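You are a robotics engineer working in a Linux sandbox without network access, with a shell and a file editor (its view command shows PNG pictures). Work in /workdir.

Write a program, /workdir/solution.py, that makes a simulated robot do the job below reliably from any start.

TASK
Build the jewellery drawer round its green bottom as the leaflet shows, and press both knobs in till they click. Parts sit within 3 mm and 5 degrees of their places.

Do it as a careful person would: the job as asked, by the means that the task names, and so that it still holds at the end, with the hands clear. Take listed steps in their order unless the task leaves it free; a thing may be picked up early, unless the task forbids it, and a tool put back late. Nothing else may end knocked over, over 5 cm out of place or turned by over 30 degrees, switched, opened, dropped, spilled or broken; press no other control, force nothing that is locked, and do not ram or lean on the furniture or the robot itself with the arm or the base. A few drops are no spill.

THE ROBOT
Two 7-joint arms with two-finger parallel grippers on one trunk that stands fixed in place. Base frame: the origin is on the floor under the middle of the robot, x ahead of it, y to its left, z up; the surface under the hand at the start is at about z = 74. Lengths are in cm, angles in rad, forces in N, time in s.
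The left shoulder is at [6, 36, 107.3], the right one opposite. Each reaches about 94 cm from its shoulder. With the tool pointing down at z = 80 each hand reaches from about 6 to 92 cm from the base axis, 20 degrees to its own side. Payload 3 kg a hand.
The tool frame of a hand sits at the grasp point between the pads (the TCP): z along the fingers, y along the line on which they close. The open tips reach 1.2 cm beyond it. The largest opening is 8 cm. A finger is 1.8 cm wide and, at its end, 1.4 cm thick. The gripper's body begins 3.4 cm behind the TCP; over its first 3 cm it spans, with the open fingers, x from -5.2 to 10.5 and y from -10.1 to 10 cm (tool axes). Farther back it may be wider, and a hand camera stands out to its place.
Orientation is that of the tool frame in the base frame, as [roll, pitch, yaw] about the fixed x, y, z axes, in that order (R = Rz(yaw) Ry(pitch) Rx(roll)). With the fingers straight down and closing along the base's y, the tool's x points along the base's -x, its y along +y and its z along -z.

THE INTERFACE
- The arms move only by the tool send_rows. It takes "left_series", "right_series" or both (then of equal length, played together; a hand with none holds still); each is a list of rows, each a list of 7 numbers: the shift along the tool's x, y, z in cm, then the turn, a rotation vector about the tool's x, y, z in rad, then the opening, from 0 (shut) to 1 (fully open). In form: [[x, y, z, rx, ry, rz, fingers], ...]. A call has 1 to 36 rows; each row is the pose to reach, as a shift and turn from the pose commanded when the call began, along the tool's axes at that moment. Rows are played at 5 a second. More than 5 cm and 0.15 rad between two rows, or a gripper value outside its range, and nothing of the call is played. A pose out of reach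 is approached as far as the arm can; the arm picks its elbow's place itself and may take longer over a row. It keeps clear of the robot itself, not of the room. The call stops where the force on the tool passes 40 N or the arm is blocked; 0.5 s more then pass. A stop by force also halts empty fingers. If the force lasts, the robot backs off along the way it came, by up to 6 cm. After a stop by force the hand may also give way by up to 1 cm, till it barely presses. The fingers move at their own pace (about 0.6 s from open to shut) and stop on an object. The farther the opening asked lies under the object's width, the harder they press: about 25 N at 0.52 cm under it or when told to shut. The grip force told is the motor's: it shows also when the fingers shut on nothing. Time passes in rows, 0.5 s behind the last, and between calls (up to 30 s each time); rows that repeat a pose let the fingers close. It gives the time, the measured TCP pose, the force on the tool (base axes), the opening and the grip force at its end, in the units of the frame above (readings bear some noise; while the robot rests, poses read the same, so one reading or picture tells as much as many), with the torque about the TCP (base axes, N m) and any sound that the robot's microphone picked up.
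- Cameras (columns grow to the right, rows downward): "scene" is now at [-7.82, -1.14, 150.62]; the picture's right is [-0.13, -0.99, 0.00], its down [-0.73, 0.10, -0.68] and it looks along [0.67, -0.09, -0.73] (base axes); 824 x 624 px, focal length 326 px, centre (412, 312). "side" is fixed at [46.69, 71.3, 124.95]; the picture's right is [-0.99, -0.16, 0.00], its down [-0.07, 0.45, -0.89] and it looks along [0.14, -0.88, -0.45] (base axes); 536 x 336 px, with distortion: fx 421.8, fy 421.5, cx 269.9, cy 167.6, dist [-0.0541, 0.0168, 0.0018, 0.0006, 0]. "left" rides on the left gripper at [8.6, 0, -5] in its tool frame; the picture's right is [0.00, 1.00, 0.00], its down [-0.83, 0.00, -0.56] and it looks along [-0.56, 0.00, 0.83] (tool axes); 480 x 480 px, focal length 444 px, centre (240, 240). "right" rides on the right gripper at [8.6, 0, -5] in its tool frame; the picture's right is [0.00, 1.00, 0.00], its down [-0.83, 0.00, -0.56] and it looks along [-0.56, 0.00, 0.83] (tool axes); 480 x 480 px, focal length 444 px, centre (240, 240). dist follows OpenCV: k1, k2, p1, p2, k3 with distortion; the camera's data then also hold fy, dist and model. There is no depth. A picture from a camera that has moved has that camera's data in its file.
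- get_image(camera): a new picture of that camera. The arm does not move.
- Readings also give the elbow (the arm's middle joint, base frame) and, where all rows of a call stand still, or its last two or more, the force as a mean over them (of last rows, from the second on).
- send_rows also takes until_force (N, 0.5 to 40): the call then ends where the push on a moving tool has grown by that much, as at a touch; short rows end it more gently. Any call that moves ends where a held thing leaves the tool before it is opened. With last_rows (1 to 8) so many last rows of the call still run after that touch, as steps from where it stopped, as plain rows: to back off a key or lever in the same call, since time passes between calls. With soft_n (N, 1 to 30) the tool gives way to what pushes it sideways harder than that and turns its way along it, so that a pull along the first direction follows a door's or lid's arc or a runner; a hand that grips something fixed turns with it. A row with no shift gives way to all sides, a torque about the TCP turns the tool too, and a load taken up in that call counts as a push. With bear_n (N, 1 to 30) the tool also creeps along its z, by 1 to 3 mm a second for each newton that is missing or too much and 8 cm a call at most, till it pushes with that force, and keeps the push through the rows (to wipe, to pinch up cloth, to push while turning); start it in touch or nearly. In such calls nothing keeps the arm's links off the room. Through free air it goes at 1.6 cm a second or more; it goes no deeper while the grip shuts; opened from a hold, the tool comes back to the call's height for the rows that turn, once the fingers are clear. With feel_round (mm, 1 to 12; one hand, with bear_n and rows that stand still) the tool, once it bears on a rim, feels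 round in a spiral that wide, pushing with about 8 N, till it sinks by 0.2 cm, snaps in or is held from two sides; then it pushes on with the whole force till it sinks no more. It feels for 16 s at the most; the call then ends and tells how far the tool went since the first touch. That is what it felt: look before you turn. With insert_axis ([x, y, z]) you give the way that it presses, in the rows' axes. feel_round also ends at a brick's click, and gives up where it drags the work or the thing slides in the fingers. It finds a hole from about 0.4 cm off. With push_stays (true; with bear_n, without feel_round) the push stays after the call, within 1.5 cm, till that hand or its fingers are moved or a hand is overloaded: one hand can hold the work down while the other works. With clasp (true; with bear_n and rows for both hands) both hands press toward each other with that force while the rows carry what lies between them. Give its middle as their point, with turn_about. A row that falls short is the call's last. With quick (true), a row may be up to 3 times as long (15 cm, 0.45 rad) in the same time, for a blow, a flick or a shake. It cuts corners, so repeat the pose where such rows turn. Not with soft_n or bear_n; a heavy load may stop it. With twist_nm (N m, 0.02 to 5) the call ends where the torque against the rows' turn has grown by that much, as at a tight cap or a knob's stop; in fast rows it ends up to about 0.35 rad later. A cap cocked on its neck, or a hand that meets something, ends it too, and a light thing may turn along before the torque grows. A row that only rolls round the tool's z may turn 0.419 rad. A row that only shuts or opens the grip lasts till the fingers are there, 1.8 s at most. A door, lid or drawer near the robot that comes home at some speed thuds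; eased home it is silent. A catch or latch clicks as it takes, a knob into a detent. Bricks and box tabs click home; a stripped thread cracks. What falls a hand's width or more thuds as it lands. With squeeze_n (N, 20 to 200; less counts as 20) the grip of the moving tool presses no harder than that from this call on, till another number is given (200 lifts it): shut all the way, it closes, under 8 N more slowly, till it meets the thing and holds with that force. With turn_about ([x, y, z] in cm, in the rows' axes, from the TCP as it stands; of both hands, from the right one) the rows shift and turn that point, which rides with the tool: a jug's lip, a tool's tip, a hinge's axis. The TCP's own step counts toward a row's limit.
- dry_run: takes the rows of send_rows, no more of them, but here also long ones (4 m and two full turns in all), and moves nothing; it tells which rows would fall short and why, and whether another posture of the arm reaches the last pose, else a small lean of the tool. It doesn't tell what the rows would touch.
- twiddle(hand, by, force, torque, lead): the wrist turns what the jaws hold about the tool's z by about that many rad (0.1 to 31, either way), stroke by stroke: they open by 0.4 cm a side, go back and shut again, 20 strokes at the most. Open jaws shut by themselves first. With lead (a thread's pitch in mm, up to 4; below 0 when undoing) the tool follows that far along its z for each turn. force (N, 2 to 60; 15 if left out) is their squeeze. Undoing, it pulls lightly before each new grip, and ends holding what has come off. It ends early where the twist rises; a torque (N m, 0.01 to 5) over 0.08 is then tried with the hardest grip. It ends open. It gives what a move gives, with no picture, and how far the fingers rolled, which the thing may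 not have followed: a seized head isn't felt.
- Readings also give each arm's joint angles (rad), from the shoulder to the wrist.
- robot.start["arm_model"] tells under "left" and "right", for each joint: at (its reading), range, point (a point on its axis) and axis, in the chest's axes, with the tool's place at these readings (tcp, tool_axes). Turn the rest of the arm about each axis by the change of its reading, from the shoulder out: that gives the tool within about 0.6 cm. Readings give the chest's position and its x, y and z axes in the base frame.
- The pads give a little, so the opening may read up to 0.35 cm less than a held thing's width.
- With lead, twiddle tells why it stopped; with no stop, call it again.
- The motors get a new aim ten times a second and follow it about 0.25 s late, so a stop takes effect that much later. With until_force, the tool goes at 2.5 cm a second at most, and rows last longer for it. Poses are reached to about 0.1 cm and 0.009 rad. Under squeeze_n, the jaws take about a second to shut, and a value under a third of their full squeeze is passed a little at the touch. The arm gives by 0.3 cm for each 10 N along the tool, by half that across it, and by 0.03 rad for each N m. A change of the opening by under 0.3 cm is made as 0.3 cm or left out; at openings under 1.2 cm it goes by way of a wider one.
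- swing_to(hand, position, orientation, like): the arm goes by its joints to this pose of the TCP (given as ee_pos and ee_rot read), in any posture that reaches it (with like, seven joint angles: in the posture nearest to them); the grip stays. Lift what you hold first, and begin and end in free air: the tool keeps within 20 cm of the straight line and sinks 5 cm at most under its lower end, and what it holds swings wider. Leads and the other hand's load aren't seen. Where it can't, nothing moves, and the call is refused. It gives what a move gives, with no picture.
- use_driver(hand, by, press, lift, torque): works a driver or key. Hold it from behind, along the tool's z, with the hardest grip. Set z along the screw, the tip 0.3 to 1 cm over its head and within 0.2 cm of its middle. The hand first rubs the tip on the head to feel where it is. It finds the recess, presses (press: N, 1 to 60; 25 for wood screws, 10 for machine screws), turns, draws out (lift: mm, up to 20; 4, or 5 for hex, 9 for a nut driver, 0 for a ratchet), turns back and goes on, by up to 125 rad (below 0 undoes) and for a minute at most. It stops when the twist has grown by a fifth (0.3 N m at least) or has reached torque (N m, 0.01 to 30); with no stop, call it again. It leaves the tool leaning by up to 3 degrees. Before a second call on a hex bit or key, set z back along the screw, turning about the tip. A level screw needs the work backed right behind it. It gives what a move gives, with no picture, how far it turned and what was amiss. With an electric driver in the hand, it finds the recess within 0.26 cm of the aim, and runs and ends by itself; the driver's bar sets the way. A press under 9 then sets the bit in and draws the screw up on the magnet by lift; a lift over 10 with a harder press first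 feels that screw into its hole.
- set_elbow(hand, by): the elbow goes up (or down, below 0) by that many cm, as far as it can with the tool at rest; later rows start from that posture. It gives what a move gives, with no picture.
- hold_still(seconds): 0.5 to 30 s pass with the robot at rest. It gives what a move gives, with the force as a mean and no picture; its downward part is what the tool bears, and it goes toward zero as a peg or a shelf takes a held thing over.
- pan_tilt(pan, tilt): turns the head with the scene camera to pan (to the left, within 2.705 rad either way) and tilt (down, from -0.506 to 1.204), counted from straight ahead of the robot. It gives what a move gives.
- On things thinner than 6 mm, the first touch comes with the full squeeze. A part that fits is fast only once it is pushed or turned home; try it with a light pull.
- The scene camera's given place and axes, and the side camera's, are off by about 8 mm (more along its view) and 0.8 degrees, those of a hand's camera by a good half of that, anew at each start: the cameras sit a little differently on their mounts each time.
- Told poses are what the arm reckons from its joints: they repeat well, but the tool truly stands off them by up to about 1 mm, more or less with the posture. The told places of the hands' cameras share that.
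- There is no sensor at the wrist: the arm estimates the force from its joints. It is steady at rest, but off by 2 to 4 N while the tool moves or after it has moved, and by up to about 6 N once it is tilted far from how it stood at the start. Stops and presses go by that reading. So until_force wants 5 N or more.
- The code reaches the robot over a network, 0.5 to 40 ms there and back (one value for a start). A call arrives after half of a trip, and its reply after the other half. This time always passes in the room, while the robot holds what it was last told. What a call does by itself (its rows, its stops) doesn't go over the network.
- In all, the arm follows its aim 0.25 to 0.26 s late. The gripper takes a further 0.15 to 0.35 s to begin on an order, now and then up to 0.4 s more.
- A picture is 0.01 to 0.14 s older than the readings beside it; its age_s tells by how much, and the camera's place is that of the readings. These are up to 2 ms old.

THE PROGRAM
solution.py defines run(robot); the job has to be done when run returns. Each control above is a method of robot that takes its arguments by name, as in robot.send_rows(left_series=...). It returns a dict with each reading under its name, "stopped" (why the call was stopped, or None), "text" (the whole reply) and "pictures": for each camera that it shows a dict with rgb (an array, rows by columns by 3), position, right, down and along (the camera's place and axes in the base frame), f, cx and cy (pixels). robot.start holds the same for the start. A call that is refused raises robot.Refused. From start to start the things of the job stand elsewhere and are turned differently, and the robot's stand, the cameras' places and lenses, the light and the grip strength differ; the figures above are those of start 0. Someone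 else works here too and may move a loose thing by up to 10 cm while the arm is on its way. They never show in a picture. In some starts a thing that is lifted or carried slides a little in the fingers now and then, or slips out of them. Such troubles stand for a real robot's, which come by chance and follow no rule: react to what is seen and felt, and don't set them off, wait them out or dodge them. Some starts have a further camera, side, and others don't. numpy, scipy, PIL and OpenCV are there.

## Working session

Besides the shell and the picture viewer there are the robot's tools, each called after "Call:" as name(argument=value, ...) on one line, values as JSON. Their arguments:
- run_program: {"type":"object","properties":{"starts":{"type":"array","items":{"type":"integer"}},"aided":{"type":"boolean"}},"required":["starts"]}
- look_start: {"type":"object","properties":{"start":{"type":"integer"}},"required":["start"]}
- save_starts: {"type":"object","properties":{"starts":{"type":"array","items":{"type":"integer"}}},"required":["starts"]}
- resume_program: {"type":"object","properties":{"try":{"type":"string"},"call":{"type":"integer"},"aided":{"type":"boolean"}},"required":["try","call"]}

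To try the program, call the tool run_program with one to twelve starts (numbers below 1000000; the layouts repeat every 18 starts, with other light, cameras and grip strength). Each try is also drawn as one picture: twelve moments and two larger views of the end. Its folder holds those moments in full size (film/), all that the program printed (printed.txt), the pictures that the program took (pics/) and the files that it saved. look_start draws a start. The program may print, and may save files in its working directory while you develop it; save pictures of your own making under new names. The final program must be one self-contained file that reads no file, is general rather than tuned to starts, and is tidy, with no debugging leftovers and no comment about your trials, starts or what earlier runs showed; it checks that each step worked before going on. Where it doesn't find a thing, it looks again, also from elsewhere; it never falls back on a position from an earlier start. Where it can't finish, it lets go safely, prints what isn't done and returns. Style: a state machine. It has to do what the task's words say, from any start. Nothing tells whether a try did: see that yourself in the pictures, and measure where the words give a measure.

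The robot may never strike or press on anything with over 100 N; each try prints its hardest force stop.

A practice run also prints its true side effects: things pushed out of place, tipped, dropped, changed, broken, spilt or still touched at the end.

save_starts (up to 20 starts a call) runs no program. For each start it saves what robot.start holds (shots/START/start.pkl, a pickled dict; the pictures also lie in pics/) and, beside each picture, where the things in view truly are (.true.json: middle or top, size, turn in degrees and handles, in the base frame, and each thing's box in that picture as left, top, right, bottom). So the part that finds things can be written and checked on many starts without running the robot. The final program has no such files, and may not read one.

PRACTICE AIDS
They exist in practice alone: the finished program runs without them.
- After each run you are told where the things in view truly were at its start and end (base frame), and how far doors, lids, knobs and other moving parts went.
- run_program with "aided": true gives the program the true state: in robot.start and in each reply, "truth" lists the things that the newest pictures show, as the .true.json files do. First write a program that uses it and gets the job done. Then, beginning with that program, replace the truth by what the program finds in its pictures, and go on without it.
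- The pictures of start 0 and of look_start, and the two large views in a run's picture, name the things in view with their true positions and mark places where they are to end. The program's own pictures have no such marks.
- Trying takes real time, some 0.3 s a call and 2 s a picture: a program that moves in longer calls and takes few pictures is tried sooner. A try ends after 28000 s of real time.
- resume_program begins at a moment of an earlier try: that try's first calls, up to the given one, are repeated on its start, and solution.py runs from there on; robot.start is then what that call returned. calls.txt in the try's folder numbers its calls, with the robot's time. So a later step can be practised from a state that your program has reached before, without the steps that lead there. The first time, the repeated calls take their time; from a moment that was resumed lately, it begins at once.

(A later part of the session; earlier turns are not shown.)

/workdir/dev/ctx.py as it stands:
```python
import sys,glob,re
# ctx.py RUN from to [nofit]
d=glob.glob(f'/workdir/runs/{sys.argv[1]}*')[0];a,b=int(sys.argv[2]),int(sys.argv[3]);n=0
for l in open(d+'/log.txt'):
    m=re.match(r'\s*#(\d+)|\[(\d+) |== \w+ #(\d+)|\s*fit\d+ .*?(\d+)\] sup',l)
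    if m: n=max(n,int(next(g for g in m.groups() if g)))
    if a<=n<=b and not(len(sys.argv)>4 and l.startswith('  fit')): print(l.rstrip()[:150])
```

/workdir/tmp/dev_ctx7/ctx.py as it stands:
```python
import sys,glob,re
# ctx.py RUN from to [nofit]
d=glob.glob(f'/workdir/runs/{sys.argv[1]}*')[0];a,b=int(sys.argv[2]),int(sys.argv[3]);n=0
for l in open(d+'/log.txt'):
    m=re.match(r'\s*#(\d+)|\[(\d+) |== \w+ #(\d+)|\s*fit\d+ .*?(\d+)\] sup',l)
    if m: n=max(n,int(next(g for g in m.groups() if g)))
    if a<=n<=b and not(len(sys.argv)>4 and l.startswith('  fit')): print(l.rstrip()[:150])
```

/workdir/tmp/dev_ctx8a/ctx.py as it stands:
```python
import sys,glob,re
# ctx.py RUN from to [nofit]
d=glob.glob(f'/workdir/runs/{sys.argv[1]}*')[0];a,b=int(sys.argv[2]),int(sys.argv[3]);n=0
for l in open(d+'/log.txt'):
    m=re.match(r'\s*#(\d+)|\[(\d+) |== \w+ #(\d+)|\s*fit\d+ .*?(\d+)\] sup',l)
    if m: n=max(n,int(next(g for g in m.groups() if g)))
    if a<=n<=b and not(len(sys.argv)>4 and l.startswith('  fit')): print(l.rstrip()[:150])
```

```bash
cd /workdir && cat dev/p4_plan.py
```

```text
# ------------------------------------------------------------------------------------ the leaflet

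@dataclass
class Step:
    """One part's place in the drawer: u runs along the face, v from front to back.

    mates name the parts that guide it, each with a point (u, v) and the ways in which it guides.
    entry is the height over its seat at which the part first meets another, release the height at
    which the fingers have to let go. dodge has rows of (height, u, v): shifts that keep it off the
    rims on the way in. dip has rows of (height, ahead, down) for a board that goes in with its far
    end first. outward is the way that takes it off the bottom's rim; hold picks one of its grips.
    """
    name: str
    kind: str
    place: tuple
    mates: list
    entry: float
    release: float = 0.0
    dodge: list = ((0, 0, 0),)
    dip: list = ((0, 0, 0),)
    outward: tuple = (0, 0)
    hold: int = 0


def leaflet_steps():
    sides = (("left", -1), ("right", 1))

    def walls(u, v, left, right, front, back):
        return ([(name, u, v + d, "u") for name in (left, right) for d in (-2, 2)]
                + [(name, u + d, v, "v") for name in (front, back) for d in (-2, 2)])

    mates = [("bottom", u, -6, "uv") for u in (-9, 9)]
    steps = [Step("face", "face", (0, -6.7, 0), mates, 1.0, dodge=[(0.05, 0, 0), (0.6, 0, -0.25)], outward=(0, -1))]
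    for (name, s), guide in zip(sides, ("face", "left side")):
        mates = [("face", 9.8 * s, -6.3, "uv"), (guide, 9.8 * s, 6.4, "u"), ("bottom", 9.8 * s, 6.4, "u")]
        steps.append(Step(f"{name} side", f"{name} side", (9.8 * s, 0.7, 0), mates, 5.0,
                          dodge=[(3.4, 0, 0), (4.6, 0, 0.12)], outward=(s, 0)))
    mates = [(f"{name} side", 9.6 * s, 6.4, "uv") for name, s in sides]
    steps.append(Step("end", "end", (0, 6.4, 0), mates, 5.0, outward=(0, 1)))
    dip = [(3.2, 0, 0), (3.8, 0.1, 0.4), (4.35, 0.1, 0.4), (4.5, -0.18, 0.4)]
    mates = [(f"{name} side", 9.5 * s, 0, "uv") for name, s in sides]
    steps.append(Step("long divider", "long divider", (0, 0, 0.5), mates, 4.9, dip=dip))
    for name, s in sides:
        mates = [("face", 3.2 * s, -6, "uv"), ("end", 3.2 * s, 6, "uv"), ("long divider", 3.2 * s, 0, "u")]
        steps.append(Step(f"{name} divider", "short divider", (3.2 * s, 0, 0.5), mates, 4.9, dip=dip))
    for name, v, wall, release, off_wall, hold in (
            ("back roll", -1.25, "long divider", 1.35, (0.04, -0.2, -0.2), 0),
            ("middle roll", -3.1, "long divider", 1.55, (0.04, -0.1, -0.1), 0),
            ("front roll", -4.95, "face", 2.45, (0, 0, 0.2), 1)):
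        dodge = list(zip((1.5, 2.1, 2.9, 4.1), (0, -0.1, -0.1, 0.2), np.take(off_wall, [0, 1, 1, 2])))
        mates = walls(-6.4, v, "left side", "left divider", wall, wall)
        steps.append(Step(name, "roll", (-6.4, v, 0.5), mates, 4.5, release, dodge, hold=hold))
    mates = walls(6.4, -3.1, "right divider", "right side", "face", "long divider")
    dodge = [(1.2, 0, 0), (1.9, 0.08, -0.08), (2.9, 0.08, -0.08), (4.1, -0.2, 0.2)]
    steps.append(Step("pillow", "pillow", (6.4, -3.1, 0.5), mates, 4.5, 0.9, dodge))
    for name, s, wall in (("front", -1, "face"), ("back", 1, "end")):
        mates = walls(0, 3.1 * s, "left divider", "right divider", wall, "long divider")
        dodge = [(1.0, 0, 0), (2.2, 0, -0.2 * s)]
        steps.append(Step(f"{name} cover", "cover", (0, 3.1 * s, 2.4), mates, 2.6, 0.38, dodge))
    for name, s in (("front", -1), ("back", 1)):
        mates = [(f"{name} cover", u, 3.1 * s, "uv") for u in (-2, 2)]
        steps.append(Step(f"{name} knob", "knob", (0, 3.1 * s, 2.8), mates, 0.6))
    for name, s in sides:
        mates = [("face", 5.8 * s + d, -7.3, "uv") for d in (-2, 2)]
        steps.append(Step(f"{name} pull", "pull", (5.8 * s, -8.0, 0.8), mates, 4.2, 1.2, [(2.6, 0, 0), (3.8, 0, -0.1)]))
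    return steps


STEPS = leaflet_steps()
PLACES = {"bottom": np.eye(4), **{step.name: shift(*step.place) for step in STEPS}}

KIT = [  # what looks alike, how many there are, how it rests
    (["leaflet"], 1, STANDING), (["bottom"], 1, STANDING), (["face"], 1, STANDING), (["end"], 1, RACKED),
    (["left side", "right side"], 2, RACKED), (["long divider"], 1, RACKED), (["short divider"], 2, RACKED),
    (["pillow"], 1, STANDING), (["roll"], 3, STANDING), (["cover"], 2, STANDING), (["stand"], 1, STANDING),
    (["pull"], 2, STANDING), (["knob"], 2, LYING)]
RACKS = [(["end"], 1.5), (["long divider"], 1.1), (["left side", "right side", "short divider"], 1.2)]
DRAWER = Shape([box(10.3, (-6, 8), (0, 5)), box(11.3, (-7.5, -5.9), (0, 5)), box(6.6, (-9, -7), (0, 5))])
BUILDING_SITE = Shape([box(12.7, (-10.4, 9.4), (0, 5))])
DRAWER_POINTS = wire(DRAWER.solids, 0.7)


def rack_under(things, height):
    """The rack in which some things stand side by side."""
    frame = level(things[0].pose)
    frame[2, 3] = TABLE
    corners = carry(inverse(frame), np.vstack([thing.corners for thing in things]))
    (x0, y0, _), (x1, y1, _) = corners.min(0) - 0.9, corners.max(0) + 0.9
    return Thing("rack", frame, Shape([box((x0, x1), (y0, y1), (0, height))]))


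def drawer_frame(name, thing, near):
    """The drawer's frame as one built-in part has it, of the like ones the nearest to a given frame."""
    count = LIKE_TURNED.get(thing.kind, 1)
    turn = yaw_of(near) - yaw_of(thing.pose)
    turn = turn if thing.kind == "knob" else np.rint(turn * count / (2 * np.pi)) * 2 * np.pi / count
    return level(thing.pose @ spin(Z, turn)) @ inverse(PLACES[name])


def guided_pose(step, built):
    """The pose at which a part best meets its mates as they now stand."""
    frame = built["bottom"].pose
    rows, offsets = list(0.01 * np.eye(3)), [0.0] * 3
    for name, u, v, ways in step.mates:
        moved = carry(inverse(frame) @ drawer_frame(name, built[name], frame), [u, v, 0]) - [u, v, 0]
        for axis, row in enumerate(([1, 0, -v], [0, 1, u])):
            if "uv"[axis] in ways:
                rows.append(row)
                offsets.append(moved[axis])
    du, dv, turn = np.linalg.lstsq(np.array(rows), np.array(offsets), rcond=None)[0]
    return level(frame) @ shift(du, dv) @ spin(Z, turn) @ PLACES[step.name]


def misfit(step, part, built):
    """How far a part lies off its place, as a share of what will do; a roll is shoved home by the next."""
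    frame = drawer_frame(step.name, part, built["bottom"].pose)
    off = inverse(guided_pose(step, built)) @ frame @ PLACES[step.name]
    return max(norm(off[:2, 3]) / (0.6 if step.kind == "roll" else 0.27),
               abs(yaw_of(off)) / min(0.08, 0.6 / part.shape.size.max()))


# ------------------------------------------------------------------------------------------ grips

LEANS = (0, -0.15, 0.15, -0.3, 0.3, -0.45, 0.45, 0.6)
ALONG_X, ALONG_Y = -np.pi / 2, 0.0
HOLDS = {  # where the fingertips go, the way they close, the width between them
    "face": [((0, 0, 3.2), ALONG_Y, 1.6)],
    "left side": [((0, -2.0, 3.2), ALONG_X, 1.0)],
    "right side": [((0, -2.0, 3.2), ALONG_X, 1.0)],
    "end": [((0, 0, 3.2), ALONG_Y, 1.0)],
    "long divider": [((0, 0, 1.15), ALONG_Y, 0.6)],
    "short divider": [((0, 1.6, 1.15), ALONG_X, 0.6)],
    "roll": [((0, 0, 1.35), ALONG_Y, 1.8), ((0, 0, 2.2), ALONG_X, 5.7)],
    "pillow": [((0, 0, 2.3), ALONG_X, 2.6)],
    "cover": [((0, 0, 0.5), ALONG_X, 6.6)],
    "knob": [((0, 0, 0.95), ALONG_Y, 1.3)],
    "pull": [((0, 0, 3.15), ALONG_Y, 2.0)],
}
PAD = np.mgrid[-0.7:0.71:0.14, 0:1, -0.5:1.11:0.1].reshape(3, -1).T


@dataclass(eq=False)
class Grip:
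    """The tool's pose in a thing's frame, and the landing at which the thing can be let go on the table.

    Fingers that come with a skew turn the thing as they shut; leeway is how much of that it will follow.
    """
    tool: np.ndarray
    width: float
    cost: float = 0.0
    leeway: float = 0.0
    skew: np.ndarray = None
    landing: np.ndarray = None
    opening: float = 8.0

    @property
    def square(self):
        return self.skew is None

    def on(self, thing):
        """The tool's pose as the fingers begin to shut."""
        return thing.pose @ (self.tool if self.square else self.tool @ self.skew)


def upright_grips(kind, hold):
    """The grips with which a part goes into the drawer: from above, straight or leaning."""
    tips, across, width = HOLDS[kind][hold]
    count = LIKE_TURNED.get(kind, 1)
    turns = [(2 * np.pi * k / count, 0) for k in range(count)] + [(0, np.pi)] * (count == 1)
    for (turn, flip), lean in itertools.product(turns, LEANS):
        tool = (spin(Z, turn) @ pose_of(tips + 0.6 * abs(np.sin(lean)) * Z) @ spin(Z, across + flip)
                @ spin(Y, lean) @ DOWN @ shift(z=-1.2))
        tail_hidden = kind.endswith("side") and tool[1, 0] > 0
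        yield Grip(tool, width, 4 * abs(lean) + 1.5 * tail_hidden)


def knob_grips(leans):
    """Grips across the head of a lying knob; a lean above zero lifts the camera's side."""
    for lean in leans:
        tool = spin(Z, 0.0 if lean >= 0 else np.pi) @ spin(Y, lean) @ DOWN
        tips = carry(tool, [(-0.9, 0, 1.15), (0.9, 0, 1.15)])
        tool = shift(-0.98 - tips[:, 0].min(), 0, TABLE + 0.13 - tips[:, 2].min()) @ tool
        yield Grip(inverse(LYING) @ tool, 1.3)


def pinch(shape, tool):
    """The grip that the pads get on a shape near a tool pose, or None if they would not hold it."""
    enter, leave = np.array([solid.span(carry(tool, PAD), tool[:3, 1]) for solid in shape.solids]).transpose(1, 0, 2)
    near, far = np.where(leave > enter, enter, np.inf).min(0), np.where(leave > enter, leave, -np.inf).max(0)
    touching = np.sum((near < near.min() + 0.1) & (far > far.max() - 0.1))
    if touching < 8 or not 0.4 < far.max() - near.min() < 7:
        return None
    return Grip(tool @ shift(y=(far.max() + near.min()) / 2), far.max() - near.min(), 20 / touching)


def square_grips(thing):
    """Grips from above across a thing's axes, however it lies: deep or shallow, straight or leaning."""
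    shape, up = thing.shape, thing.pose[2, :3]
    axes = [unit(np.cross(up, Z)), Z] if thing.kind == "knob" and abs(up[2]) < 0.9 else [X, Y, Z]
    for across in (sign * axis for axis in axes for sign in (1, -1) if abs(axis @ up) < 0.7):
        down = unit((up @ across) * across - up)
        frame = pose_of(shape.centroid)
        frame[:3, :3] = np.c_[np.cross(across, down), across, down]
        corners = carry(inverse(frame), shape.corners)
        half, top, foot = abs(corners[:, 0]).max(), corners[:, 2].min(), corners[:, 2].max()
        offsets = np.r_[0, half - 1, 1 - half] if half > 1.7 else [0]
        offsets = np.r_[offsets, [x for x in (-7, -4.6, -2.5, 2.5, 4.6, 7) if abs(x) < half - 1.5]]
        deep = min(foot - 0.15, top + 2.0)
        depths = [deep, top + 0.8] if deep > top + 1.3 else [deep]
        for x, depth, lean in itertools.product(offsets, depths, (0, -0.25, 0.25, -0.5, 0.5, -0.7, 0.7, -0.82, 0.82)):
            grip = pinch(shape, frame @ shift(x, 0, depth - 0.6 * abs(np.sin(lean))) @ spin(Y, lean) @ shift(z=-1.2))
            if grip:
                yield replace(grip, cost=grip.cost + 3 * abs(lean) + 0.3 * abs(x) + (depth < deep),
                              leeway=np.arctan2(half - abs(x) - 0.4, grip.width / 2) * (shape.size.max() < 10))


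def with_skews(thing, grips):
    """The grips, and such as meet the thing turned or tipped a little against them; wide ones tend to jam."""
    for grip in grips:
        tool = thing.pose @ grip.tool
        turns = [turn for turn in (-0.5, -0.25, 0.25, 0.5) if abs(turn) < grip.leeway]
        slope = np.arcsin(tool[2, 1])
        tips = {-0.2, -0.1, 0, 0.1, 0.2} if abs(slope) < 0.1 else {0, slope / 2, slope}
        for turn, tip in itertools.product([0] + turns, tips):
            step = np.r_[abs(tip) * (grip.width / 2 + 0.8) * Z, turn * Z + tip * unit(tool[:3, 0] * [1, 1, 0])]
            skew = inverse(tool) @ nudged(tool, step, carry(tool, [0, 0, 1.2])) if turn or tip else None
            yield replace(grip, cost=grip.cost + (16 * abs(turn) + 25 * abs(tip)) * max(grip.width - 2, 1), skew=skew)


def free_opening(thing, grip, scene):
    """The best opening with which the hand gets to a grip and up again, or None."""
    tool = grip.on(thing)
    if hand_room(tool, grip.width + 0.3, scene) < -0.1:
        return None
    way = [tool, tool @ shift(z=-2), tool @ shift(z=-4.5), tool @ shift(z=-9), shift(z=2.5) @ tool]
    for margin in (0.7, 0.45, 0.27) if grip.square else (1.2, 0.7):
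        opening = min(grip.width + 2 * margin, 8)
        if (all(hand_room(pose, opening, scene) >= 0 for pose in way)
                and hand_room(tool, opening - 0.3, [thing]) >= 0):
            return opening
    return None


# --------------------------------------------------------------------------------------- planning

@dataclass
class Seat:
    """Where a carried thing goes. If it has anchors, they are looked at again on the way there.

    rests is how the thing turns once it is let go; an offer is a place in the air, for the other hand.
    """
    locate: callable
    anchors: list = ()
    entry: float = 2.0
    release: float = 0.0
    step: Step = None
    rests: np.ndarray = field(default_factory=lambda: np.eye(4))
    cost: float = 0.0
    offer: bool = False


@dataclass
class Move:
    thing: Thing
    arm: Arm
    grip: Grip
    seat: Seat
    attempt: int = 0
    views: list = None


def plan_moves(thing, grips, seats, arms, scene):
    """The ways to take a thing to one of the seats, the best first; the first arm is preferred."""
    places = [(seat, shift(z=seat.release) @ seat.locate()) for seat in seats]
    options = []
    for arm, grip in itertools.product(arms, list(grips)):
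        pick = grip.on(thing)
        first = min(arm.slack(pick), arm.slack(pick @ shift(z=-9)))
        cost = grip.cost + 0.15 * max(3 - first, 0) + 0.2 * (arm is not arms[0]) + failure_cost(thing, arm, grip)
        for seat, place in places if first > 0 else ():
            second = arm.slack(place @ grip.tool)
            if second > 0:
                rolls = arm.bearings(pick)[2], arm.bearings(place @ grip.tool)[2]
                strain = 0.1 * np.ptp(rolls) + 0.04 * np.dot(rolls, rolls) + 0.2 * max(4 - second, 0)
                options.append((cost + seat.cost + strain, arm, grip, seat, place))
    openings = {}
    for _, arm, grip, seat, place in sorted(options, key=lambda option: option[0]):
        if grip not in openings:
            openings[grip] = grip.opening if arm.load else free_opening(thing, grip, scene)
        if openings[grip] and all(hand_room(shift(z=up) @ place @ grip.tool, grip.width, scene) >= -0.12
                                  for up in (0, 2)):
            yield Move(thing, arm, replace(grip, opening=openings[grip]), seat)


def usable(thing, grips, arms, scene):
    """The best few of the grips that are in reach and have room."""
    grips = sorted(grips, key=lambda grip: grip.cost + min(failure_cost(thing, arm, grip) for arm in arms))
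    near = (grip for grip in grips
            if any(min(arm.slack(grip.on(thing)), arm.slack(grip.on(thing) @ shift(z=-9))) > 0 for arm in arms))
    return itertools.islice((grip for grip in near if arms[0].load or free_opening(thing, grip, scene)), 6)


def failure_cost(thing, arm, grip):
    """What speaks against a grip because ones like it have failed."""
    return sum(1 + (arm is other) for other, failed in thing.failures
               if np.dot(apart(grip.tool, failed.tool), (1, 2)) < 0.8)


def untried_first(moves):
    """The moves in their order, but those last whose like has failed twice."""
    later = []
    for move in moves:
        if failure_cost(move.thing, move.arm, move.grip) < 4:
            yield move
        else:
            later.append(move)
    yield from later


def landing(shape, grip, stance):
    """The least askew pose on the table at which the hand has room and from which a shape falls into a stance."""
    axis = np.cross((stance @ grip.tool)[:3, 2], -Z)
    limit = 0.7 * tipping(shape, stance, unit(np.cross(axis, Z))) if norm(axis) > 0.1 else 0.0
    for askew in np.arange(0, min(limit, 0.55) + 1e-6, 0.06):
        pose = on_table(shape, spin(unit(axis), askew) @ stance)
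        if hand_room(pose @ grip.tool, grip.width + 0.5, []) >= -0.03:
            return pose
    return None


def free_places(thing, stance, mat, scene, arms):
    """Shifts and turns that lay a thing on the mat with room round it and in easy reach, each with a cost."""
    corner, cell = np.array([16.0, -68.0]), 0.5
    cells = np.insert(np.indices((176, 272)).transpose(1, 2, 0) * cell + corner, 2, TABLE + 0.3, axis=2)
    spare = np.min([other.distance(cells) for other in scene] + [1 - mat.distance(cells)], axis=0)
    spots = np.mgrid[32:86:2.0, -52:53:2.0].reshape(2, -1).T
    nearest = np.min([norm(spots - arm.shoulder[:2]) for arm in arms], axis=0)
    effort = 0.15 * norm(spots - thing.middle[:2]) + 0.5 * np.maximum(abs(nearest - 54) - 10, 0)
    places = []
    for turn in np.arange(8) * np.pi / 4:
        outline = np.unique(np.rint(carry(spin(Z, turn) @ stance, thing.shape.skin)[:, :2] / cell), axis=0)
        least = spare[tuple(((spots[:, None] - corner) / cell + outline).astype(int).T)].min(0)
        costs = effort - 2 * np.minimum(least, 4) - 0.5 * np.minimum(least, 6)
        places += [(costs[k], shift(*spots[k]) @ spin(Z, turn)) for k in np.argsort(costs + 99 * (least < 1.2))[:40]
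                   if least[k] >= 1.2]
    return places


def swept(start, goal):
    """Points along the rim of the bottom on its way from one pose to another."""
    turn, way = wrap(yaw_of(goal) - yaw_of(start)), goal[:3, 3] - start[:3, 3]
    skin = SHAPES["bottom"].skin
    return np.vstack([carry(nudged(start, t * np.r_[way, turn * Z], start[:3, 3]), skin[::2])
                      for t in np.linspace(0, 1, 3 + int(norm(way) / 3 + abs(turn) * 5))])


def off_site(pose, site):
    """How far the points of the bottom lie from their places at a site, as a mean."""
    return np.hypot(norm(site[:2, 3] - pose[:2, 3]), GYRATION * wrap(yaw_of(site) - yaw_of(pose)))


def in_the_way(things, start, site):
    """The things that lie on the bottom, on its way to a site or too near to the drawer there."""
    way, drawer, felt = swept(start, site), Thing("drawer", site, DRAWER), Thing("bottom", shift(z=0.25) @ start)
    found = []
    for thing in things:
        margin = 2.4 if thing.corners[:, 2].max() > TABLE + 3 else 0.8
        snug = min(room(carry(start, SHAPES["bottom"].skin), [thing]) - 0.05, 0.5)
        if ((off_site(start, site) > 0.7 and room(way, [thing]) < snug) or room(thing.skin, [felt]) < -0.15
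                or (thing.kind != "face" and room(thing.skin, [drawer]) < margin)):
            found.append(thing)
    return found


def hemmed_in(thing, site, fixed, arms):
    """Whether the drawer's walls would leave the hands no plain grip on a thing that lies where it was found."""
    scene = fixed + [Thing("drawer", site, DRAWER)]
    return (apart(thing.pose, thing.home)[0] < 1 and thing.corners[:, 2].max() < TABLE + 2
            and not any(usable(thing, square_grips(thing), arms, scene)))


def plan_site(bottom, loose, fixed, arms):
    """Where to build: near the bottom, in reach of both hands, with room for them all round."""
    leaflet = next(thing for thing in fixed if thing.kind == "leaflet")
    start = bottom.pose
    askew = wrap(-np.pi / 2 - yaw_of(start))
    turns = {0.0, askew, *np.linspace(0, askew, 1 + int(abs(askew) / 0.2))}
    hands = [shift(0, 6.4, 4.4) @ DOWN] + [shift(u, -1, 4.4) @ spin(Z, np.pi / 2) @ DOWN for u in (-9.8, 9.8)]
    options = []
    for dx, dy, turn in itertools.product(np.arange(-18, 11), np.arange(-18, 22), turns):
        site = nudged(start, np.r_[dx, dy, 0, turn * Z], start[:3, 3])
        cost = (np.hypot(dx, dy) + 8 * abs(turn)) * 0.3 + 1.5 * bool(dx or dy or turn)
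        cost += 12 * max(abs(askew - turn) - 0.3, 0)
        for arm in arms:
            far = norm(carry(site, [(u, v, 0) for u in (-8, 8) for v in (-3, 2)])[:, :2] - arm.shoulder[:2]).max()
            cost += 0.4 * max(far - 76, 0) + 0.8 * max(far - 80, 0)
        options.append((cost, site))
    best, least, snug = None, np.inf, min(room(bottom.skin, fixed), 0.3) - 0.05
    for cost, site in sorted(options, key=lambda option: option[0]):
        if cost > least:
            break
        if (room(carry(site, DRAWER_POINTS), fixed) > 1.2 and room(swept(start, site), fixed) > snug
                and min(hand_room(site @ hand, 2, [leaflet]) for hand in hands) > 1.2):
            cost += sum(6 if thing.kind == "face" else 2.5 for thing in in_the_way(loose, start, site))
            if cost < least:
                best, least = site, cost
    if best is None:
        raise Trouble("there is no room to build the drawer")
    return best


def plan_strokes(bottom, site, scene):
    """Strokes that draw the bottom toward a site, the best first: a point on it, its way, the new pose."""
    options = []
    for u, v, most in itertools.product((-7, 0, 7), (-3.5, 0, 3.5), (1, 2, 4, 10)):
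        spot, pose = np.array([u, v, 0.5]), bottom.pose
        way = (carry(site, spot) - carry(pose, spot)) * [1, 1, 0]
        way = unit(way) * min(norm(way), most)
        for _ in range(4):
            lever = pose[:3, :2] @ spot[:2]
            turn = np.cross(lever, way / 4) / (lever @ lever + GYRATION ** 2)
            pose = nudged(pose, np.r_[way / 4, turn], carry(pose, spot))
        if apart(pose, bottom.pose)[1] < 0.35:
            options.append((off_site(pose, site), carry(bottom.pose, spot), way, pose))
    snug = min(room(bottom.skin, scene), 0.3) - 0.05
    for rest, point, way, pose in sorted(options, key=lambda option: option[0]):
        if rest < off_site(bottom.pose, site) - 0.05 and room(swept(bottom.pose, pose), scene) > snug:
            yield point, way, pose


def plan_touch(points, opening, way, heading, arms, scene):
    """An arm and a tool pose that put the fingertips on one of the points and take them some way on, or None."""
    options = []
    for arm, point, turn, lean in itertools.product(arms, points, np.arange(12) * np.pi / 6, (0, -0.2, -0.4, 0.3)):
        tool = pose_of(point + 0.65 * abs(lean) * Z) @ spin(Z, heading + turn) @ spin(Y, lean) @ DOWN @ shift(z=-1.2)
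        if min(arm.slack(tool), arm.slack(pose_of(way) @ tool)) > 0.5:
            swing = abs(arm.bearings(tool)[0] - arm.bearings(arm.aim)[0])
            cost = 0.2 * swing + 8 * abs(lean) + 3 * norm(point - points[0]) + (arm is not arms[0])
            options.append((cost, arm, tool))
    for _, arm, tool in sorted(options, key=lambda option: option[0]):
        if all(hand_room(pose_of(np.multiply(way, t) + 0.2 * Z) @ tool, opening, scene) >= 0 for t in (0, 0.5, 1)):
            return arm, tool
    return None


def plan_drags(thing, mat, arms, scene):
    """Touches on top of a thing, each with a way that draws it into the open and into reach; the best first."""
    def merit(way):
        far = min(norm((points[0] + way - arm.shoulder)[:2]) for arm in arms)
        return (sum(room(thing.skin + t * way, scene) for t in (0.2, 0.6, 1))
                - 0.5 * max(far - 68, 0) - max(mat.distance(points[0] + way), 0))

    points = carry(thing.pose, thing.shape.centroid) + np.insert([(0, 0), *ring(0.4)[::4]], 2, 0, axis=1)
    points[:, 2] = surface(points, [thing])
    snug = min(room(thing.skin, scene), 0.3) - 0.1
    for way in sorted(np.insert(ring(4.0), 2, 0, axis=1), key=merit, reverse=True):
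        if all(room(thing.skin + t * way, scene) > snug for t in (0.2, 0.6, 1)):
            touch = plan_touch(points, 0.0, way, 0.0, arms, scene)
            if touch:
                yield touch, way


def plan_route(arm, goal, opening, scene):
    """Waypoints to a goal: up, over everything and down."""
    start, hang = arm.aim, 3.0
    if arm.load:
        load = carry(arm.load.pose, arm.load.thing.shape.skin)
        hang = max(1.5, *(pose[2, 3] - carry(pose, load)[:, 2].min() for pose in (start, goal)))
    best, most = None, -np.inf
    for extra, back in ((0, 0), (0, 6), (5, 0), (5, 12), (14, 8), (24, 0)):
        height = TABLE + 6.8 + hang + extra
        ends = [shift(z=max(height - pose[2, 3], 0)) @ pose for pose in (start, goal)]
        route = [ends[0], *[shift(x=-back) @ end for end in ends if back], ends[1], goal]
        poses = [pose for a, b in zip(route[:-2], route[1:-1]) for pose in arm.between(a, b, 3, 0.2)]
        spare = min(min(hand_room(pose, opening, scene), arm.slack(pose) + 1.8,
                        room(carry(pose, load), scene) if arm.load else 4) for pose in poses)
        if spare > most:
            best, most = route, spare
        if spare > 0.8:
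            break
    if most < -0.3:
        raise Trouble(f"the {arm.name} hand finds no free way")
    return best


def vantages(arm, other, target, distance, scene):
    """Poses from which the hand's camera sees a point steeply from above, well apart from each other."""
    heading = arm.bearings(arm.aim)[0]
    options, eyes = [], []
    for turn, slant in itertools.product(np.arange(-5, 6) * np.pi / 6, (0.05, 0.2, 0.35, 0.5, 0.65, 0.8)):
        pose = arm.aiming(target, distance, heading + turn, slant)
        if arm.slack(pose) > 1:
            options.append((slant + 0.2 * abs(arm.bearings(pose)[0] - heading), pose))
    for _, pose in sorted(options, key=lambda option: option[0]):
        eye = (pose @ arm.mount)[:2, 3]
        if (all(abs(eye - earlier).min() > 0.2 * distance for earlier in eyes)
                and hand_room(pose, 8, scene) > 1.5 and arm.reaches(other, pose)):
            eyes.append(eye)
            yield pose
```

```bash
cd /workdir && cat dev/dbg.py; python3 dev/ctx.py 026_start78 575 720 | cut -c1-220 | head -220
```

```text
exec(open('/workdir/dev/off.py').read())
def things_of(ds): return [Thing(k,p,None if c is None else Shape([Hull(h) for h in c]),st) for k,p,c,st in ds]
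class Run:
    def __init__(s,pre):
        s.dir=glob.glob(f'/workdir/runs/{pre}*')[0];d=pickle.load(open(s.dir+'/debug.pkl','rb'));s.V,s.F,s.S=d['views'],d['fits'],d['snaps'];s.arms={n:FA(n) for n in('left','right')}
    def view(s,n):
        d=s.V[n];a=s.arms[d['hand']];a.pose=d['tool'];a.gap=d['gap'];a.mat=d['mat']
        if n>44 or not np.allclose(d['correction'],np.eye(4)): a.correction=d['correction']
        T=d['told'];return View(dict(rgb=cv2.imread(s.dir+'/v%04d.jpg'%n)[...,::-1],f=d['f'],cx=d['cx'],cy=d['cy'],position=T[:3,3],right=T[:3,0],down=T[:3,1],along=T[:3,2]),a)
    def fit(s,k):
        f=s.F[k];V=[s.view(n) for n in f['views']]
        for v,l in zip(V,f['loads']):
            if l: v.load=things_of(l)[0]
        return things_of(f['things']),V,things_of(f['scene']),f
    def show(s,i,crop=480,gain=1.3,**o):
        T,V,S,f=s.fit(i);return [overlay(v,T,S,crop=crop,gain=gain,**o) for v in V]
    def raw(s,n,gain=1.3): return (255*(cv2.imread(s.dir+'/v%04d.jpg'%n)/255.)**(1/gain)).astype(np.uint8)
def sheet(ims,cols=3,f='/workdir/tmp/a.png'):
    h=max(i.shape[0] for i in ims);w=max(i.shape[1] for i in ims);ims=[cv2.copyMakeBorder(i,0,h-i.shape[0]+2,0,w-i.shape[1]+2,cv2.BORDER_CONSTANT) for i in ims]
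    ims+=[ims[0]*0]*(-len(ims)%cols);cv2.imwrite(f,np.vstack([np.hstack(ims[i:i+cols]) for i in range(0,len(ims),cols)]))
class Rb:
    class Refused(Exception): pass
    def dry_run(s,**k): return {'text':'ok'}
def job_at(R,n):
    d=R.S[n];r=Rb();r.start=pickle.load(open('/workdir/shots/0/start.pkl','rb'));J=Job(r)
    for a,v in zip(J.arms,d['arms']): vars(a).update(v);a.robot=r;a.load=None;a.joints=[0]*7
    J.fixed,J.loose=things_of(d['fixed']),things_of(d['loose']);J.built=dict(zip(d['built'],things_of(d['built'].values())))
    J.mat=Hull(d['mat']);vars(J).update(d['plain']);J.missing=[J.loose[i] if i>=0 else J.bottom for i in d['missing']];J.pending=[State(p) for p in d['pending']]
    return J
  #576 t732 r n2  p[67.21 -5.52 83.75] F[-1.  0. -1.] gap7.07
  #577 t735 r n9  p[66.95 -7.27 94.51] F[-1. -0.  0.] gap7.97
  #579 t738 r n12  p[62.27 -6.92 94.61] F[-1.  0. -1.] gap7.97
  fit862 14 [578, 580] sup 0.60/0.57 n 3902 [-0.01 -0.04  0.01] [-0.    -0.     0.001]
  fit863 face [578, 580] sup 0.61/0.57 n 560 [-0.01 -0.03 -0.01] [ 0.    -0.    -0.002]
  fit864 left side [578, 580] sup 0.72/0.59 n 333 [0.01 0.04 0.  ] [ 0.    -0.     0.012]
  fit865 right side [578, 580] sup 0.74/0.65 n 399 [ 0.    0.   -0.05] [-0.     0.     0.005]
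  fit866 end [578, 580] sup 0.82/0.72 n 472 [-0.04  0.02  0.04] [-0.     0.     0.002]
  fit867 roll [578, 580] sup 0.68/0.16 n 132 [0.08 0.01 0.03] [ 0.     0.    -0.003]
  fit868 roll [578, 580] sup 0.69/0.47 n 139 [0.06 0.05 0.05] [-0.     0.    -0.002]
  fit869 roll [578, 580] sup 0.55/0.45 n 148 [ 0.07 -0.06 -0.  ] [-0.     0.     0.007]
  fit870 pillow [578, 580] sup 0.60/0.55 n 336 [-0.   -0.12  0.02] [-0.     0.    -0.008]
  fit871 cover [578, 580] sup 0.87/0.84 n 280 [-0.01  0.01 -0.01] [-0.    -0.     0.001]
  fit872 cover [578, 580] sup 0.68/0.60 n 403 [-0.02 -0.01 -0.  ] [ 0.     0.    -0.003]
  fit873 cover [578, 580] sup 0.70/0.62 n 401 [ 0.01  0.   -0.01] [0.004 0.018 0.001]
  fit874 cover [578, 580] sup 0.67/0.57 n 399 [ 0.   -0.    0.01] [0.    0.009 0.   ]
  fit875 cover [578, 580] sup 0.66/0.68 n 390 [-0. -0. -0.] [-0.    -0.001 -0.001]
  fit876 cover [578, 580] sup 0.67/0.58 n 389 [ 0.  0. -0.] [-0. -0. -0.]
  FLAW back cover: off [ 0.01 -0.02 -0.  ] turned -0.003 support 0.68 free 0.67 rise 0.08 proud None
== plan #580
== pick #581 ('knob', 'right', None, 'lean 0.85', 'width 1.3 open 2.7', '')
  #582 t742 r n15  p[ 51.77 -33.8   83.89] F[-1.  1.  0.] gap7.97
  #583 t743 r n4  p[ 51.72 -33.77  81.62] F[-1.  0.  0.] gap7.97
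  fit877 knob [584] sup 0.74/0.65 n 107 [-0.05  0.06  0.06] [-0.   -0.    0.01]
  #585 t745 r n8  p[ 49.71 -29.87  77.82] F[-1.  1.  1.] gap2.70
  fit878 knob [584, 586] sup 0.79/0.75 n 208 [ 0.01 -0.02  0.12] [-0.    -0.    -0.009]
  #587 t746 r n3  p[ 49.44 -29.17  77.11] F[-1.  1.  1.] gap2.70
  #588 t749 r n9 until=8 p[ 48.7  -27.78  75.67] F[-0. -0.  0.] gap2.70
  #589 t751 r n6 squee=60 p[ 48.69 -27.66  75.66] F[-0. -0.  0.] gap1.24
  fit879 knob [590] sup 0.85/0.59 n 87 [-0.02  0.01  0.  ] [0. 0. 0.]
  fit880 knob [590] sup 0.83/0.53 n 82 [ 0.01 -0.02 -0.03] [-0.042 -0.021  0.   ]
  fit881 knob [590] sup 0.83/0.53 n 82 [ 0. -0.  0.] [-0.008 -0.004  0.   ]
  #591 t752 r n4  p[ 48.65 -27.69  76.82] F[-1.  0. -0.] gap1.24
== approach #591
  #592 t754 r n5  p[ 48.63 -27.71  82.91] F[-1.  0.  1.] gap1.24
  #593 t757 r n13  p[ 66.71 -37.77  83.08] F[-1.  2. -2.] gap1.24
  #594 t758 r n3  p[ 66.71 -37.8   82.43] F[ 0.  2. -2.] gap1.24
  fit882 knob [595] sup 0.71/0.42 n 81 [ 0.01  0.   -0.02] [ 0. -0.  0.]
  fit883 knob [595] sup 0.78/0.49 n 82 [-0.02  0.06 -0.06] [ 0.066  0.039 -0.   ]
  fit884 knob [595] sup 0.73/0.44 n 83 [ 0.01  0.01 -0.03] [0.001 0.001 0.   ]
  fit885 stand [595] sup 0.86/0.74 n 118 [ 0.03  0.02 -0.01] [-0.     0.    -0.001]
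== align #595
  #596 t760 r n8  p[ 66.71 -37.81  78.26] F[-1.  1. -2.] gap1.24
  fit886 knob [597] sup 0.72/0.43 n 81 [0.01 0.01 0.01] [ 0. -0.  0.]
  fit887 knob [597] sup 0.71/0.43 n 82 [-0.01  0.04 -0.01] [ 0.026  0.015 -0.   ]
  fit888 knob [597] sup 0.82/0.46 n 64 [-0.03  0.06 -0.02] [ 0.056  0.032 -0.   ]
  fit889 stand [595, 597] sup 0.86/0.77 n 250 [-0.03  0.05  0.03] [0. 0. 0.]
  #598 t761 r n2  p[ 66.71 -37.81  77.78] F[-1.  1. -2.] gap1.24
  #599 t762 r n2  p[ 66.72 -37.72  77.77] F[-1.  1. -2.] gap1.24
== lower #599
  #600 t764 r n6 until=7 p[ 66.7  -37.75  76.96] F[-1.  2. -1.] gap1.24
== let_go #600
  #601 t766 r n6  p[ 66.69 -37.75  76.96] F[-1.  2. -1.] gap1.84
  #602 t768 r n7  p[ 66.65 -37.75  80.75] F[-0.  2. -2.] gap1.84
== plan #602
== pick #603 ('knob', 'right', 'front knob', 'lean 0.00', 'width 1.3 open 2.7', '')
  #604 t769 r n3  p[ 66.7  -37.81  83.92] F[-1.  2. -3.] gap1.84
  #605 t773 r n17  p[ 67.12 -38.56  85.8 ] F[-0.  0. -1.] gap7.99
  fit890 knob [606] sup 0.58/0.52 n 96 [-0.03 -0.05  0.08] [-0.     0.     0.041]
  #607 t775 r n8  p[ 67.04 -38.55  80.01] F[-2.  1. -1.] gap2.74
  fit891 knob [606, 608] sup 0.60/0.58 n 191 [-0.   -0.01  0.07] [-0.     0.     0.016]
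  #609 t776 r n3  p[ 67.07 -38.56  79.02] F[-1. -0. -1.] gap2.74
  #610 t779 r n9 until=8 p[ 67.03 -38.58  76.85] F[-0.  0. -1.] gap2.74
  #611 t781 r n6 squee=60 p[ 67.14 -38.58  76.87] F[-0.  0. -1.] gap1.26
  fit892 knob [612] sup 0.72/0.47 n 80 [-0.02  0.02  0.07] [ 0. -0. -0.]
  fit893 knob [612] sup 0.73/0.50 n 79 [0.02 0.01 0.06] [ 0.042 -0.064 -0.   ]
  fit894 knob [612] sup 0.74/0.50 n 79 [-0.02 -0.01  0.02] [ 0.003 -0.004 -0.   ]
  #613 t782 r n4  p[ 67.08 -38.56  78.01] F[-0.  0. -2.] gap1.26
== approach #613
  #614 t784 r n4  p[ 67.04 -38.54  83.25] F[-1.  1. -1.] gap1.26
  #615 t787 r n14  p[61.12 -5.64 84.91] F[-1.  0. -1.] gap1.26
  fit895 knob [616] sup 0.62/0.39 n 89 [ 0.03 -0.02  0.01] [-0.001  0.     0.   ]
  fit896 knob [616] sup 0.64/0.34 n 89 [-0.   -0.05  0.03] [-0.035  0.033 -0.   ]
  fit897 knob [616] sup 0.62/0.35 n 96 [ 0.   -0.04  0.03] [-0.035  0.033 -0.   ]
  fit898 14 [616] sup 0.56/0.49 n 1073 [0.01 0.01 0.04] [ 0.    -0.    -0.002]
== align #616
  #617 t789 r n8  p[61.15 -5.71 80.76] F[-1.  1. -1.] gap1.26
  fit899 knob [618] sup 0.52/0.27 n 90 [ 0.01 -0.01  0.01] [-0.001  0.     0.   ]
  fit900 knob [618] sup 0.52/0.29 n 89 [-0.01 -0.03  0.02] [-0.029  0.027 -0.   ]
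  fit901 knob [618] sup 0.53/0.28 n 89 [-0.   -0.02  0.01] [-0.028  0.027 -0.   ]
  fit902 14 [616, 618] sup 0.57/0.51 n 1649 [0.01 0.02 0.03] [ 0.    -0.    -0.002]
  #619 t790 r n2  p[61.16 -5.67 80.34] F[-1.  2. -1.] gap1.26
  #620 t791 r n2  p[61.16 -5.67 80.34] F[-0.  2. -1.] gap1.26
  #621 t792 r n2  p[61.16 -5.67 80.33] F[-0.  2. -1.] gap1.26
  #622 t793 r n2  p[61.07 -5.57 80.32] F[ 0.  1. -1.] gap1.26
  #623 t794 r n2  p[61.1  -5.64 80.29] F[ 0.  1. -1.] gap1.26
== lower #623
  #624 t796 r n5 until=7 p[61.18 -5.65 79.63] F[-0.  2. -1.] gap1.26
  #625 t797 r n5 until=7 p[61.12 -5.59 79.14] F[-2.  0.  4.] gap1.26
  fit903 knob [626] sup 0.42/0.25 n 80 [ 0.02 -0.01  0.01] [-0.  0.  0.]
  fit904 knob [626] sup 0.44/0.26 n 80 [-0.02 -0.04  0.03] [-0.037  0.036 -0.   ]
  fit905 knob [626] sup 0.43/0.25 n 81 [-0.02 -0.04  0.03] [-0.034  0.033 -0.   ]
== snap_in #626
  #627 t800 r n26 until=20 p[61.2  -5.68 79.05] F[-2.  1.  2.] gap1.26 stopped in row 14: TOUCH heard: snap
== let_go #627
  #628 t802 r n6  p[61.11 -5.74 78.93] F[-1.  1. -0.] gap1.85
  #629 t804 r n5  p[61.09 -5.71 81.49] F[-1. -0. -1.] gap1.85
== check #629
  #632 t805 r n2  p[61.12 -5.72 83.66] F[ 0. -0. -1.] gap1.85
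  #633 t807 r n9  p[65.06 -2.5  94.35] F[-2.  1. -2.] gap7.99
  #635 t810 r n8  p[60.77 -9.42 94.01] F[-1.  1. -1.] gap7.99
  fit906 15 [634, 636] sup 0.62/0.55 n 3984 [ 0.05 -0.04  0.04] [-0.    -0.     0.004]
  fit907 face [634, 636] sup 0.70/0.66 n 577 [-0.03 -0.01 -0.04] [ 0.     0.    -0.001]
  fit908 left side [634, 636] sup 0.67/0.49 n 362 [-0.    0.02  0.01] [-0.    -0.     0.009]
  fit909 right side [634, 636] sup 0.78/0.57 n 348 [ 0.    0.03 -0.01] [-0.    -0.     0.006]
  fit910 end [634, 636] sup 0.82/0.74 n 497 [-0.04 -0.03  0.03] [-0.     0.     0.001]
  fit911 roll [634, 636] sup 0.64/0.45 n 150 [ 0.06 -0.03  0.02] [ 0.     0.    -0.003]
  fit912 roll [634, 636] sup 0.74/0.51 n 131 [0.04 0.08 0.05] [-0.  0.  0.]
  fit913 roll [634, 636] sup 0.63/0.11 n 95 [ 0.03 -0.02  0.02] [0.    0.    0.002]
  fit914 pillow [634, 636] sup 0.63/0.61 n 387 [-0.03 -0.13 -0.02] [0.    0.    0.006]
  fit915 cover [634, 636] sup 0.69/0.63 n 261 [ 0.03 -0.02 -0.01] [-0.    -0.     0.003]
  fit916 cover [634, 636] sup 0.66/0.63 n 370 [-0.01  0.01 -0.  ] [-0.     0.     0.001]
  fit917 knob [634, 636] sup 0.73/0.72 n 167 [ 0.02 -0.02  0.  ] [-0.     0.     0.013]
  fit918 knob [634, 636] sup 0.75/0.73 n 167 [-0.01 -0.03  0.04] [-0.041  0.009  0.025]
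  fit919 knob [634, 636] sup 0.75/0.69 n 167 [-0.   -0.    0.01] [-0.005  0.001  0.003]
  fit920 knob [634, 636] sup 0.77/0.74 n 167 [-0.   -0.01  0.  ] [-0.011  0.006  0.003]
  fit921 knob [634, 636] sup 0.77/0.75 n 172 [-0.   -0.   -0.01] [-0.006  0.001  0.003]
  FLAW front knob: off [ 0.02  0.02 -0.  ] turned 0.006 support 0.73 free 0.77 rise 0.09 proud None
== plan #636
== pick #637 ('knob', 'right', None, 'lean 0.00', 'width 1.3 open 2.7', '')
  #638 t814 r n12  p[ 77.83 -17.19  84.21] F[-1.  1. -1.] gap7.99
  fit922 knob [639] sup 0.82/0.80 n 116 [-0.01  0.04  0.02] [-0.    -0.     0.001]
  #640 t816 r n8  p[ 77.76 -17.14  78.45] F[ 0.  2. -1.] gap2.69
  fit923 knob [639, 641] sup 0.79/0.78 n 233 [ 0.   -0.04  0.09] [-0.   -0.    0.01]
  #642 t817 r n3  p[ 77.84 -17.11  77.47] F[-1.  0. -2.] gap2.69
  #643 t818 r n2  p[ 77.82 -17.11  77.45] F[-1.  1. -2.] gap2.69
  #644 t819 r n2  p[ 77.82 -17.09  77.45] F[-1.  1. -2.] gap2.69
  #645 t820 r n2  p[ 77.92 -16.96  77.43] F[-2.  1. -1.] gap2.69
  #646 t822 r n9 until=8 p[ 77.95 -17.02  75.32] F[-1. -1.  1.] gap2.69
  #647 t824 r n6 squee=60 p[ 77.95 -17.    75.32] F[-2.  1.  2.] gap1.26
  fit924 knob [648] sup 0.72/0.41 n 93 [-0.02  0.04  0.13] [-0. -0. -0.]
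  fit925 knob [648] sup 0.75/0.45 n 86 [ 0.04 -0.09  0.18] [-0.022 -0.008  0.   ]
  fit926 knob [648] sup 0.75/0.46 n 87 [ 0.05 -0.11  0.07] [-0.011 -0.004  0.   ]
  #649 t826 r n4  p[ 77.89 -17.01  76.45] F[-2.  1. -1.] gap1.26
== set_down #649
  fit927 knob [650] sup 0.82/0.59 n 96 [ 0.   -0.01 -0.  ] [0. 0. 0.]
  #651 t827 r n4  p[ 77.93 -17.05  82.21] F[-0.  1. -1.] gap1.26
  #652 t828 r n5  p[ 68.02 -26.01  82.19] F[-1.  0. -1.] gap1.26
  #653 t830 r n7  p[ 68.05 -26.03  77.17] F[-1.  2. -1.] gap1.26
  #654 t833 r n13 until=6 p[ 68.11 -26.06  75.34] F[-1.  1.  0.] gap1.26 stopped in row 11: TOUCH
== let_go #654
  #655 t835 r n6  p[ 68.06 -26.05  75.34] F[-1.  1.  0.] gap2.24
  #656 t838 r n9  p[ 68.01 -25.96  80.58] F[-1.  0. -1.] gap2.24
  #659 t839 r n3  p[ 68.   -25.97  83.74] F[-1.  0. -1.] gap2.24
  #660 t841 r n7  p[ 68.04 -22.89  86.94] F[-1.  1. -1.] gap7.97
  #662 t843 r n8  p[ 69.13 -28.16  87.24] F[-2.  1. -1.] gap7.97
  fit928 knob [661, 663] sup 0.85/0.82 n 210 [0.14 0.19 0.01] [-0.  0.  0.]
== plan #663
== pick #664 ('knob', 'right', None, 'lean 0.00', 'width 1.3 open 2.7', '')
  #665 t845 r n7  p[ 68.05 -25.99  84.3 ] F[-0.  1. -0.] gap7.97
  fit929 knob [666] sup 0.82/0.78 n 116 [-0.01  0.03  0.02] [-0.     0.     0.001]
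  #667 t847 r n8  p[ 67.99 -25.91  78.53] F[-1.  0. -1.] gap2.72
  fit930 knob [666, 668] sup 0.80/0.77 n 233 [-0.01 -0.02  0.06] [-0.     0.     0.001]
  #669 t849 r n3  p[ 68.   -25.94  77.54] F[-1.  1. -1.] gap2.72
  #670 t850 r n2  p[ 68.09 -26.04  77.52] F[-1.  0. -1.] gap2.72
  #671 t852 r n9 until=8 p[ 68.12 -25.96  75.35] F[-0.  1. -0.] gap2.72
  #672 t854 r n6 squee=60 p[ 68.12 -25.95  75.35] F[-0.  1. -0.] gap1.26
  fit931 knob [673] sup 0.68/0.45 n 89 [0.03 0.02 0.1 ] [-0.001 -0.    -0.   ]
  fit932 knob [673] sup 0.74/0.54 n 99 [-0.   -0.14  0.17] [-0.027 -0.     0.   ]
  fit933 knob [673] sup 0.78/0.57 n 99 [ 0.01 -0.11  0.07] [-0.011 -0.     0.   ]
  #674 t855 r n4  p[ 68.11 -25.99  76.48] F[-1.  0. -1.] gap1.26
== set_down #674
  fit934 knob [675] sup 0.82/0.54 n 90 [-0.03 -0.    0.02] [-0.  0. -0.]
  #676 t857 r n4  p[ 68.06 -26.02  82.24] F[-1.  1. -1.] gap1.26
  #677 t857 r n1  p[ 67.97 -25.92  82.29] F[-1.  2. -1.] gap1.26
  #678 t859 r n7  p[ 67.92 -25.93  77.31] F[-1.  1. -0.] gap1.26
  #679 t862 r n13 until=6 p[ 67.94 -25.85  75.31] F[0. 1. 0.] gap1.26 stopped in row 13: TOUCH
== let_go #679
  #680 t864 r n6  p[ 67.94 -25.85  75.32] F[0. 1. 0.] gap2.26
  #681 t867 r n9  p[ 68.01 -25.92  80.65] F[-1. -0. -1.] gap2.26
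  #684 t868 r n3  p[ 67.93 -25.91  83.77] F[-0.  1. -1.] gap2.26
  #685 t870 r n7  p[ 68.18 -22.91  86.98] F[-1.  2. -2.] gap7.96
  #687 t872 r n8  p[ 69.24 -28.27  87.3 ] F[-1.  0. -1.] gap7.96
  fit935 knob [686, 688] sup 0.83/0.80 n 211 [-0.    0.27  0.04] [-0.     0.     0.001]
== plan #688
== pick #689 ('knob', 'right', None, 'lean 0.00', 'width 1.3 open 2.7', '')
  #690 t874 r n7  p[ 68.05 -25.97  84.37] F[-1.  1. -0.] gap7.96
  fit936 knob [691] sup 0.83/0.79 n 116 [-0.02  0.04  0.03] [-0.     0.    -0.007]
  #692 t877 r n8  p[ 68.01 -25.95  78.57] F[-0.  1. -1.] gap2.65
  fit937 knob [691, 693] sup 0.79/0.78 n 235 [ 0.01 -0.04  0.1 ] [-0.     0.     0.001]
  #694 t878 r n3  p[ 68.   -25.96  77.5 ] F[-1.  1. -1.] gap2.65
  #695 t880 r n9 until=8 p[ 68.01 -25.96  75.34] F[-1.  0. -0.] gap2.65
  #696 t882 r n6 squee=60 p[ 68.01 -25.96  75.34] F[-1.  1. -0.] gap1.26
  fit938 knob [697] sup 0.73/0.43 n 84 [0.01 0.03 0.12] [-0. -0.  0.]
  fit939 knob [697] sup 0.76/0.52 n 95 [-0.   -0.11  0.18] [-0.02  0.    0.  ]
  fit940 knob [697] sup 0.78/0.53 n 95 [ 0.   -0.1   0.06] [-0.01  0.    0.  ]
  #698 t884 r n4  p[ 68.02 -25.96  76.54] F[-1.  0. -1.] gap1.26
== set_down #698
  fit941 knob [699] sup 0.81/0.50 n 86 [-0.01 -0.    0.02] [-0.  0.  0.]
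  #700 t885 r n4  p[ 67.98 -26.02  82.25] F[ 0.  1. -1.] gap1.26
  #701 t886 r n1  p[ 67.99 -26.02  82.28] F[ 0.  0. -1.] gap1.26
  #702 t888 r n7  p[ 68.01 -25.99  77.32] F[-1.  0. -0.] gap1.26
  #703 t891 r n13 until=6 p[ 68.11 -26.08  75.3 ] F[-1.  0. -1.] gap1.26 stopped in row 13: TOUCH
== let_go #703
  #704 t893 r n6  p[ 68.11 -26.08  75.3 ] F[-1.  0. -1.] gap2.26
  #705 t895 r n9  p[ 68.08 -26.05  80.57] F[-0.  1. -2.] gap2.26
  #708 t896 r n3  p[ 68.14 -26.12  83.79] F[-1.  1. -1.] gap2.26
  #709 t898 r n7  p[ 68.12 -22.91  86.93] F[-1.  1.  0.] gap7.96
  #711 t900 r n8  p[ 69.18 -28.25  87.28] F[-1.  1. -1.] gap7.96
  fit942 knob [710, 712] sup 0.88/0.84 n 210 [0.13 0.21 0.05] [-0.     0.     0.003]
== plan #712
== pick #713 ('knob', 'right', None, 'lean 0.00', 'width 1.3 open 2.7', '')
  #714 t903 r n7  p[ 68.16 -26.01  84.31] F[-0.  0.  0.] gap7.96
  fit943 knob [715] sup 0.83/0.80 n 116 [0.01 0.04 0.03] [-0.     0.    -0.003]
  #716 t905 r n8  p[ 68.17 -25.98  78.54] F[-2.  0.  1.] gap2.65
  fit944 knob [715, 717] sup 0.78/0.76 n 235 [-0.01 -0.04  0.1 ] [-0.     0.     0.004]
  #718 t906 r n3  p[ 68.15 -26.03  77.52] F[-1.  0. -0.] gap2.65
  #719 t908 r n9 until=8 p[ 68.13 -26.    75.29] F[ 0.  1. -1.] gap2.65
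  #720 t911 r n6 squee=60 p[ 68.13 -26.    75.29] F[ 0.  1. -1.] gap1.26
```

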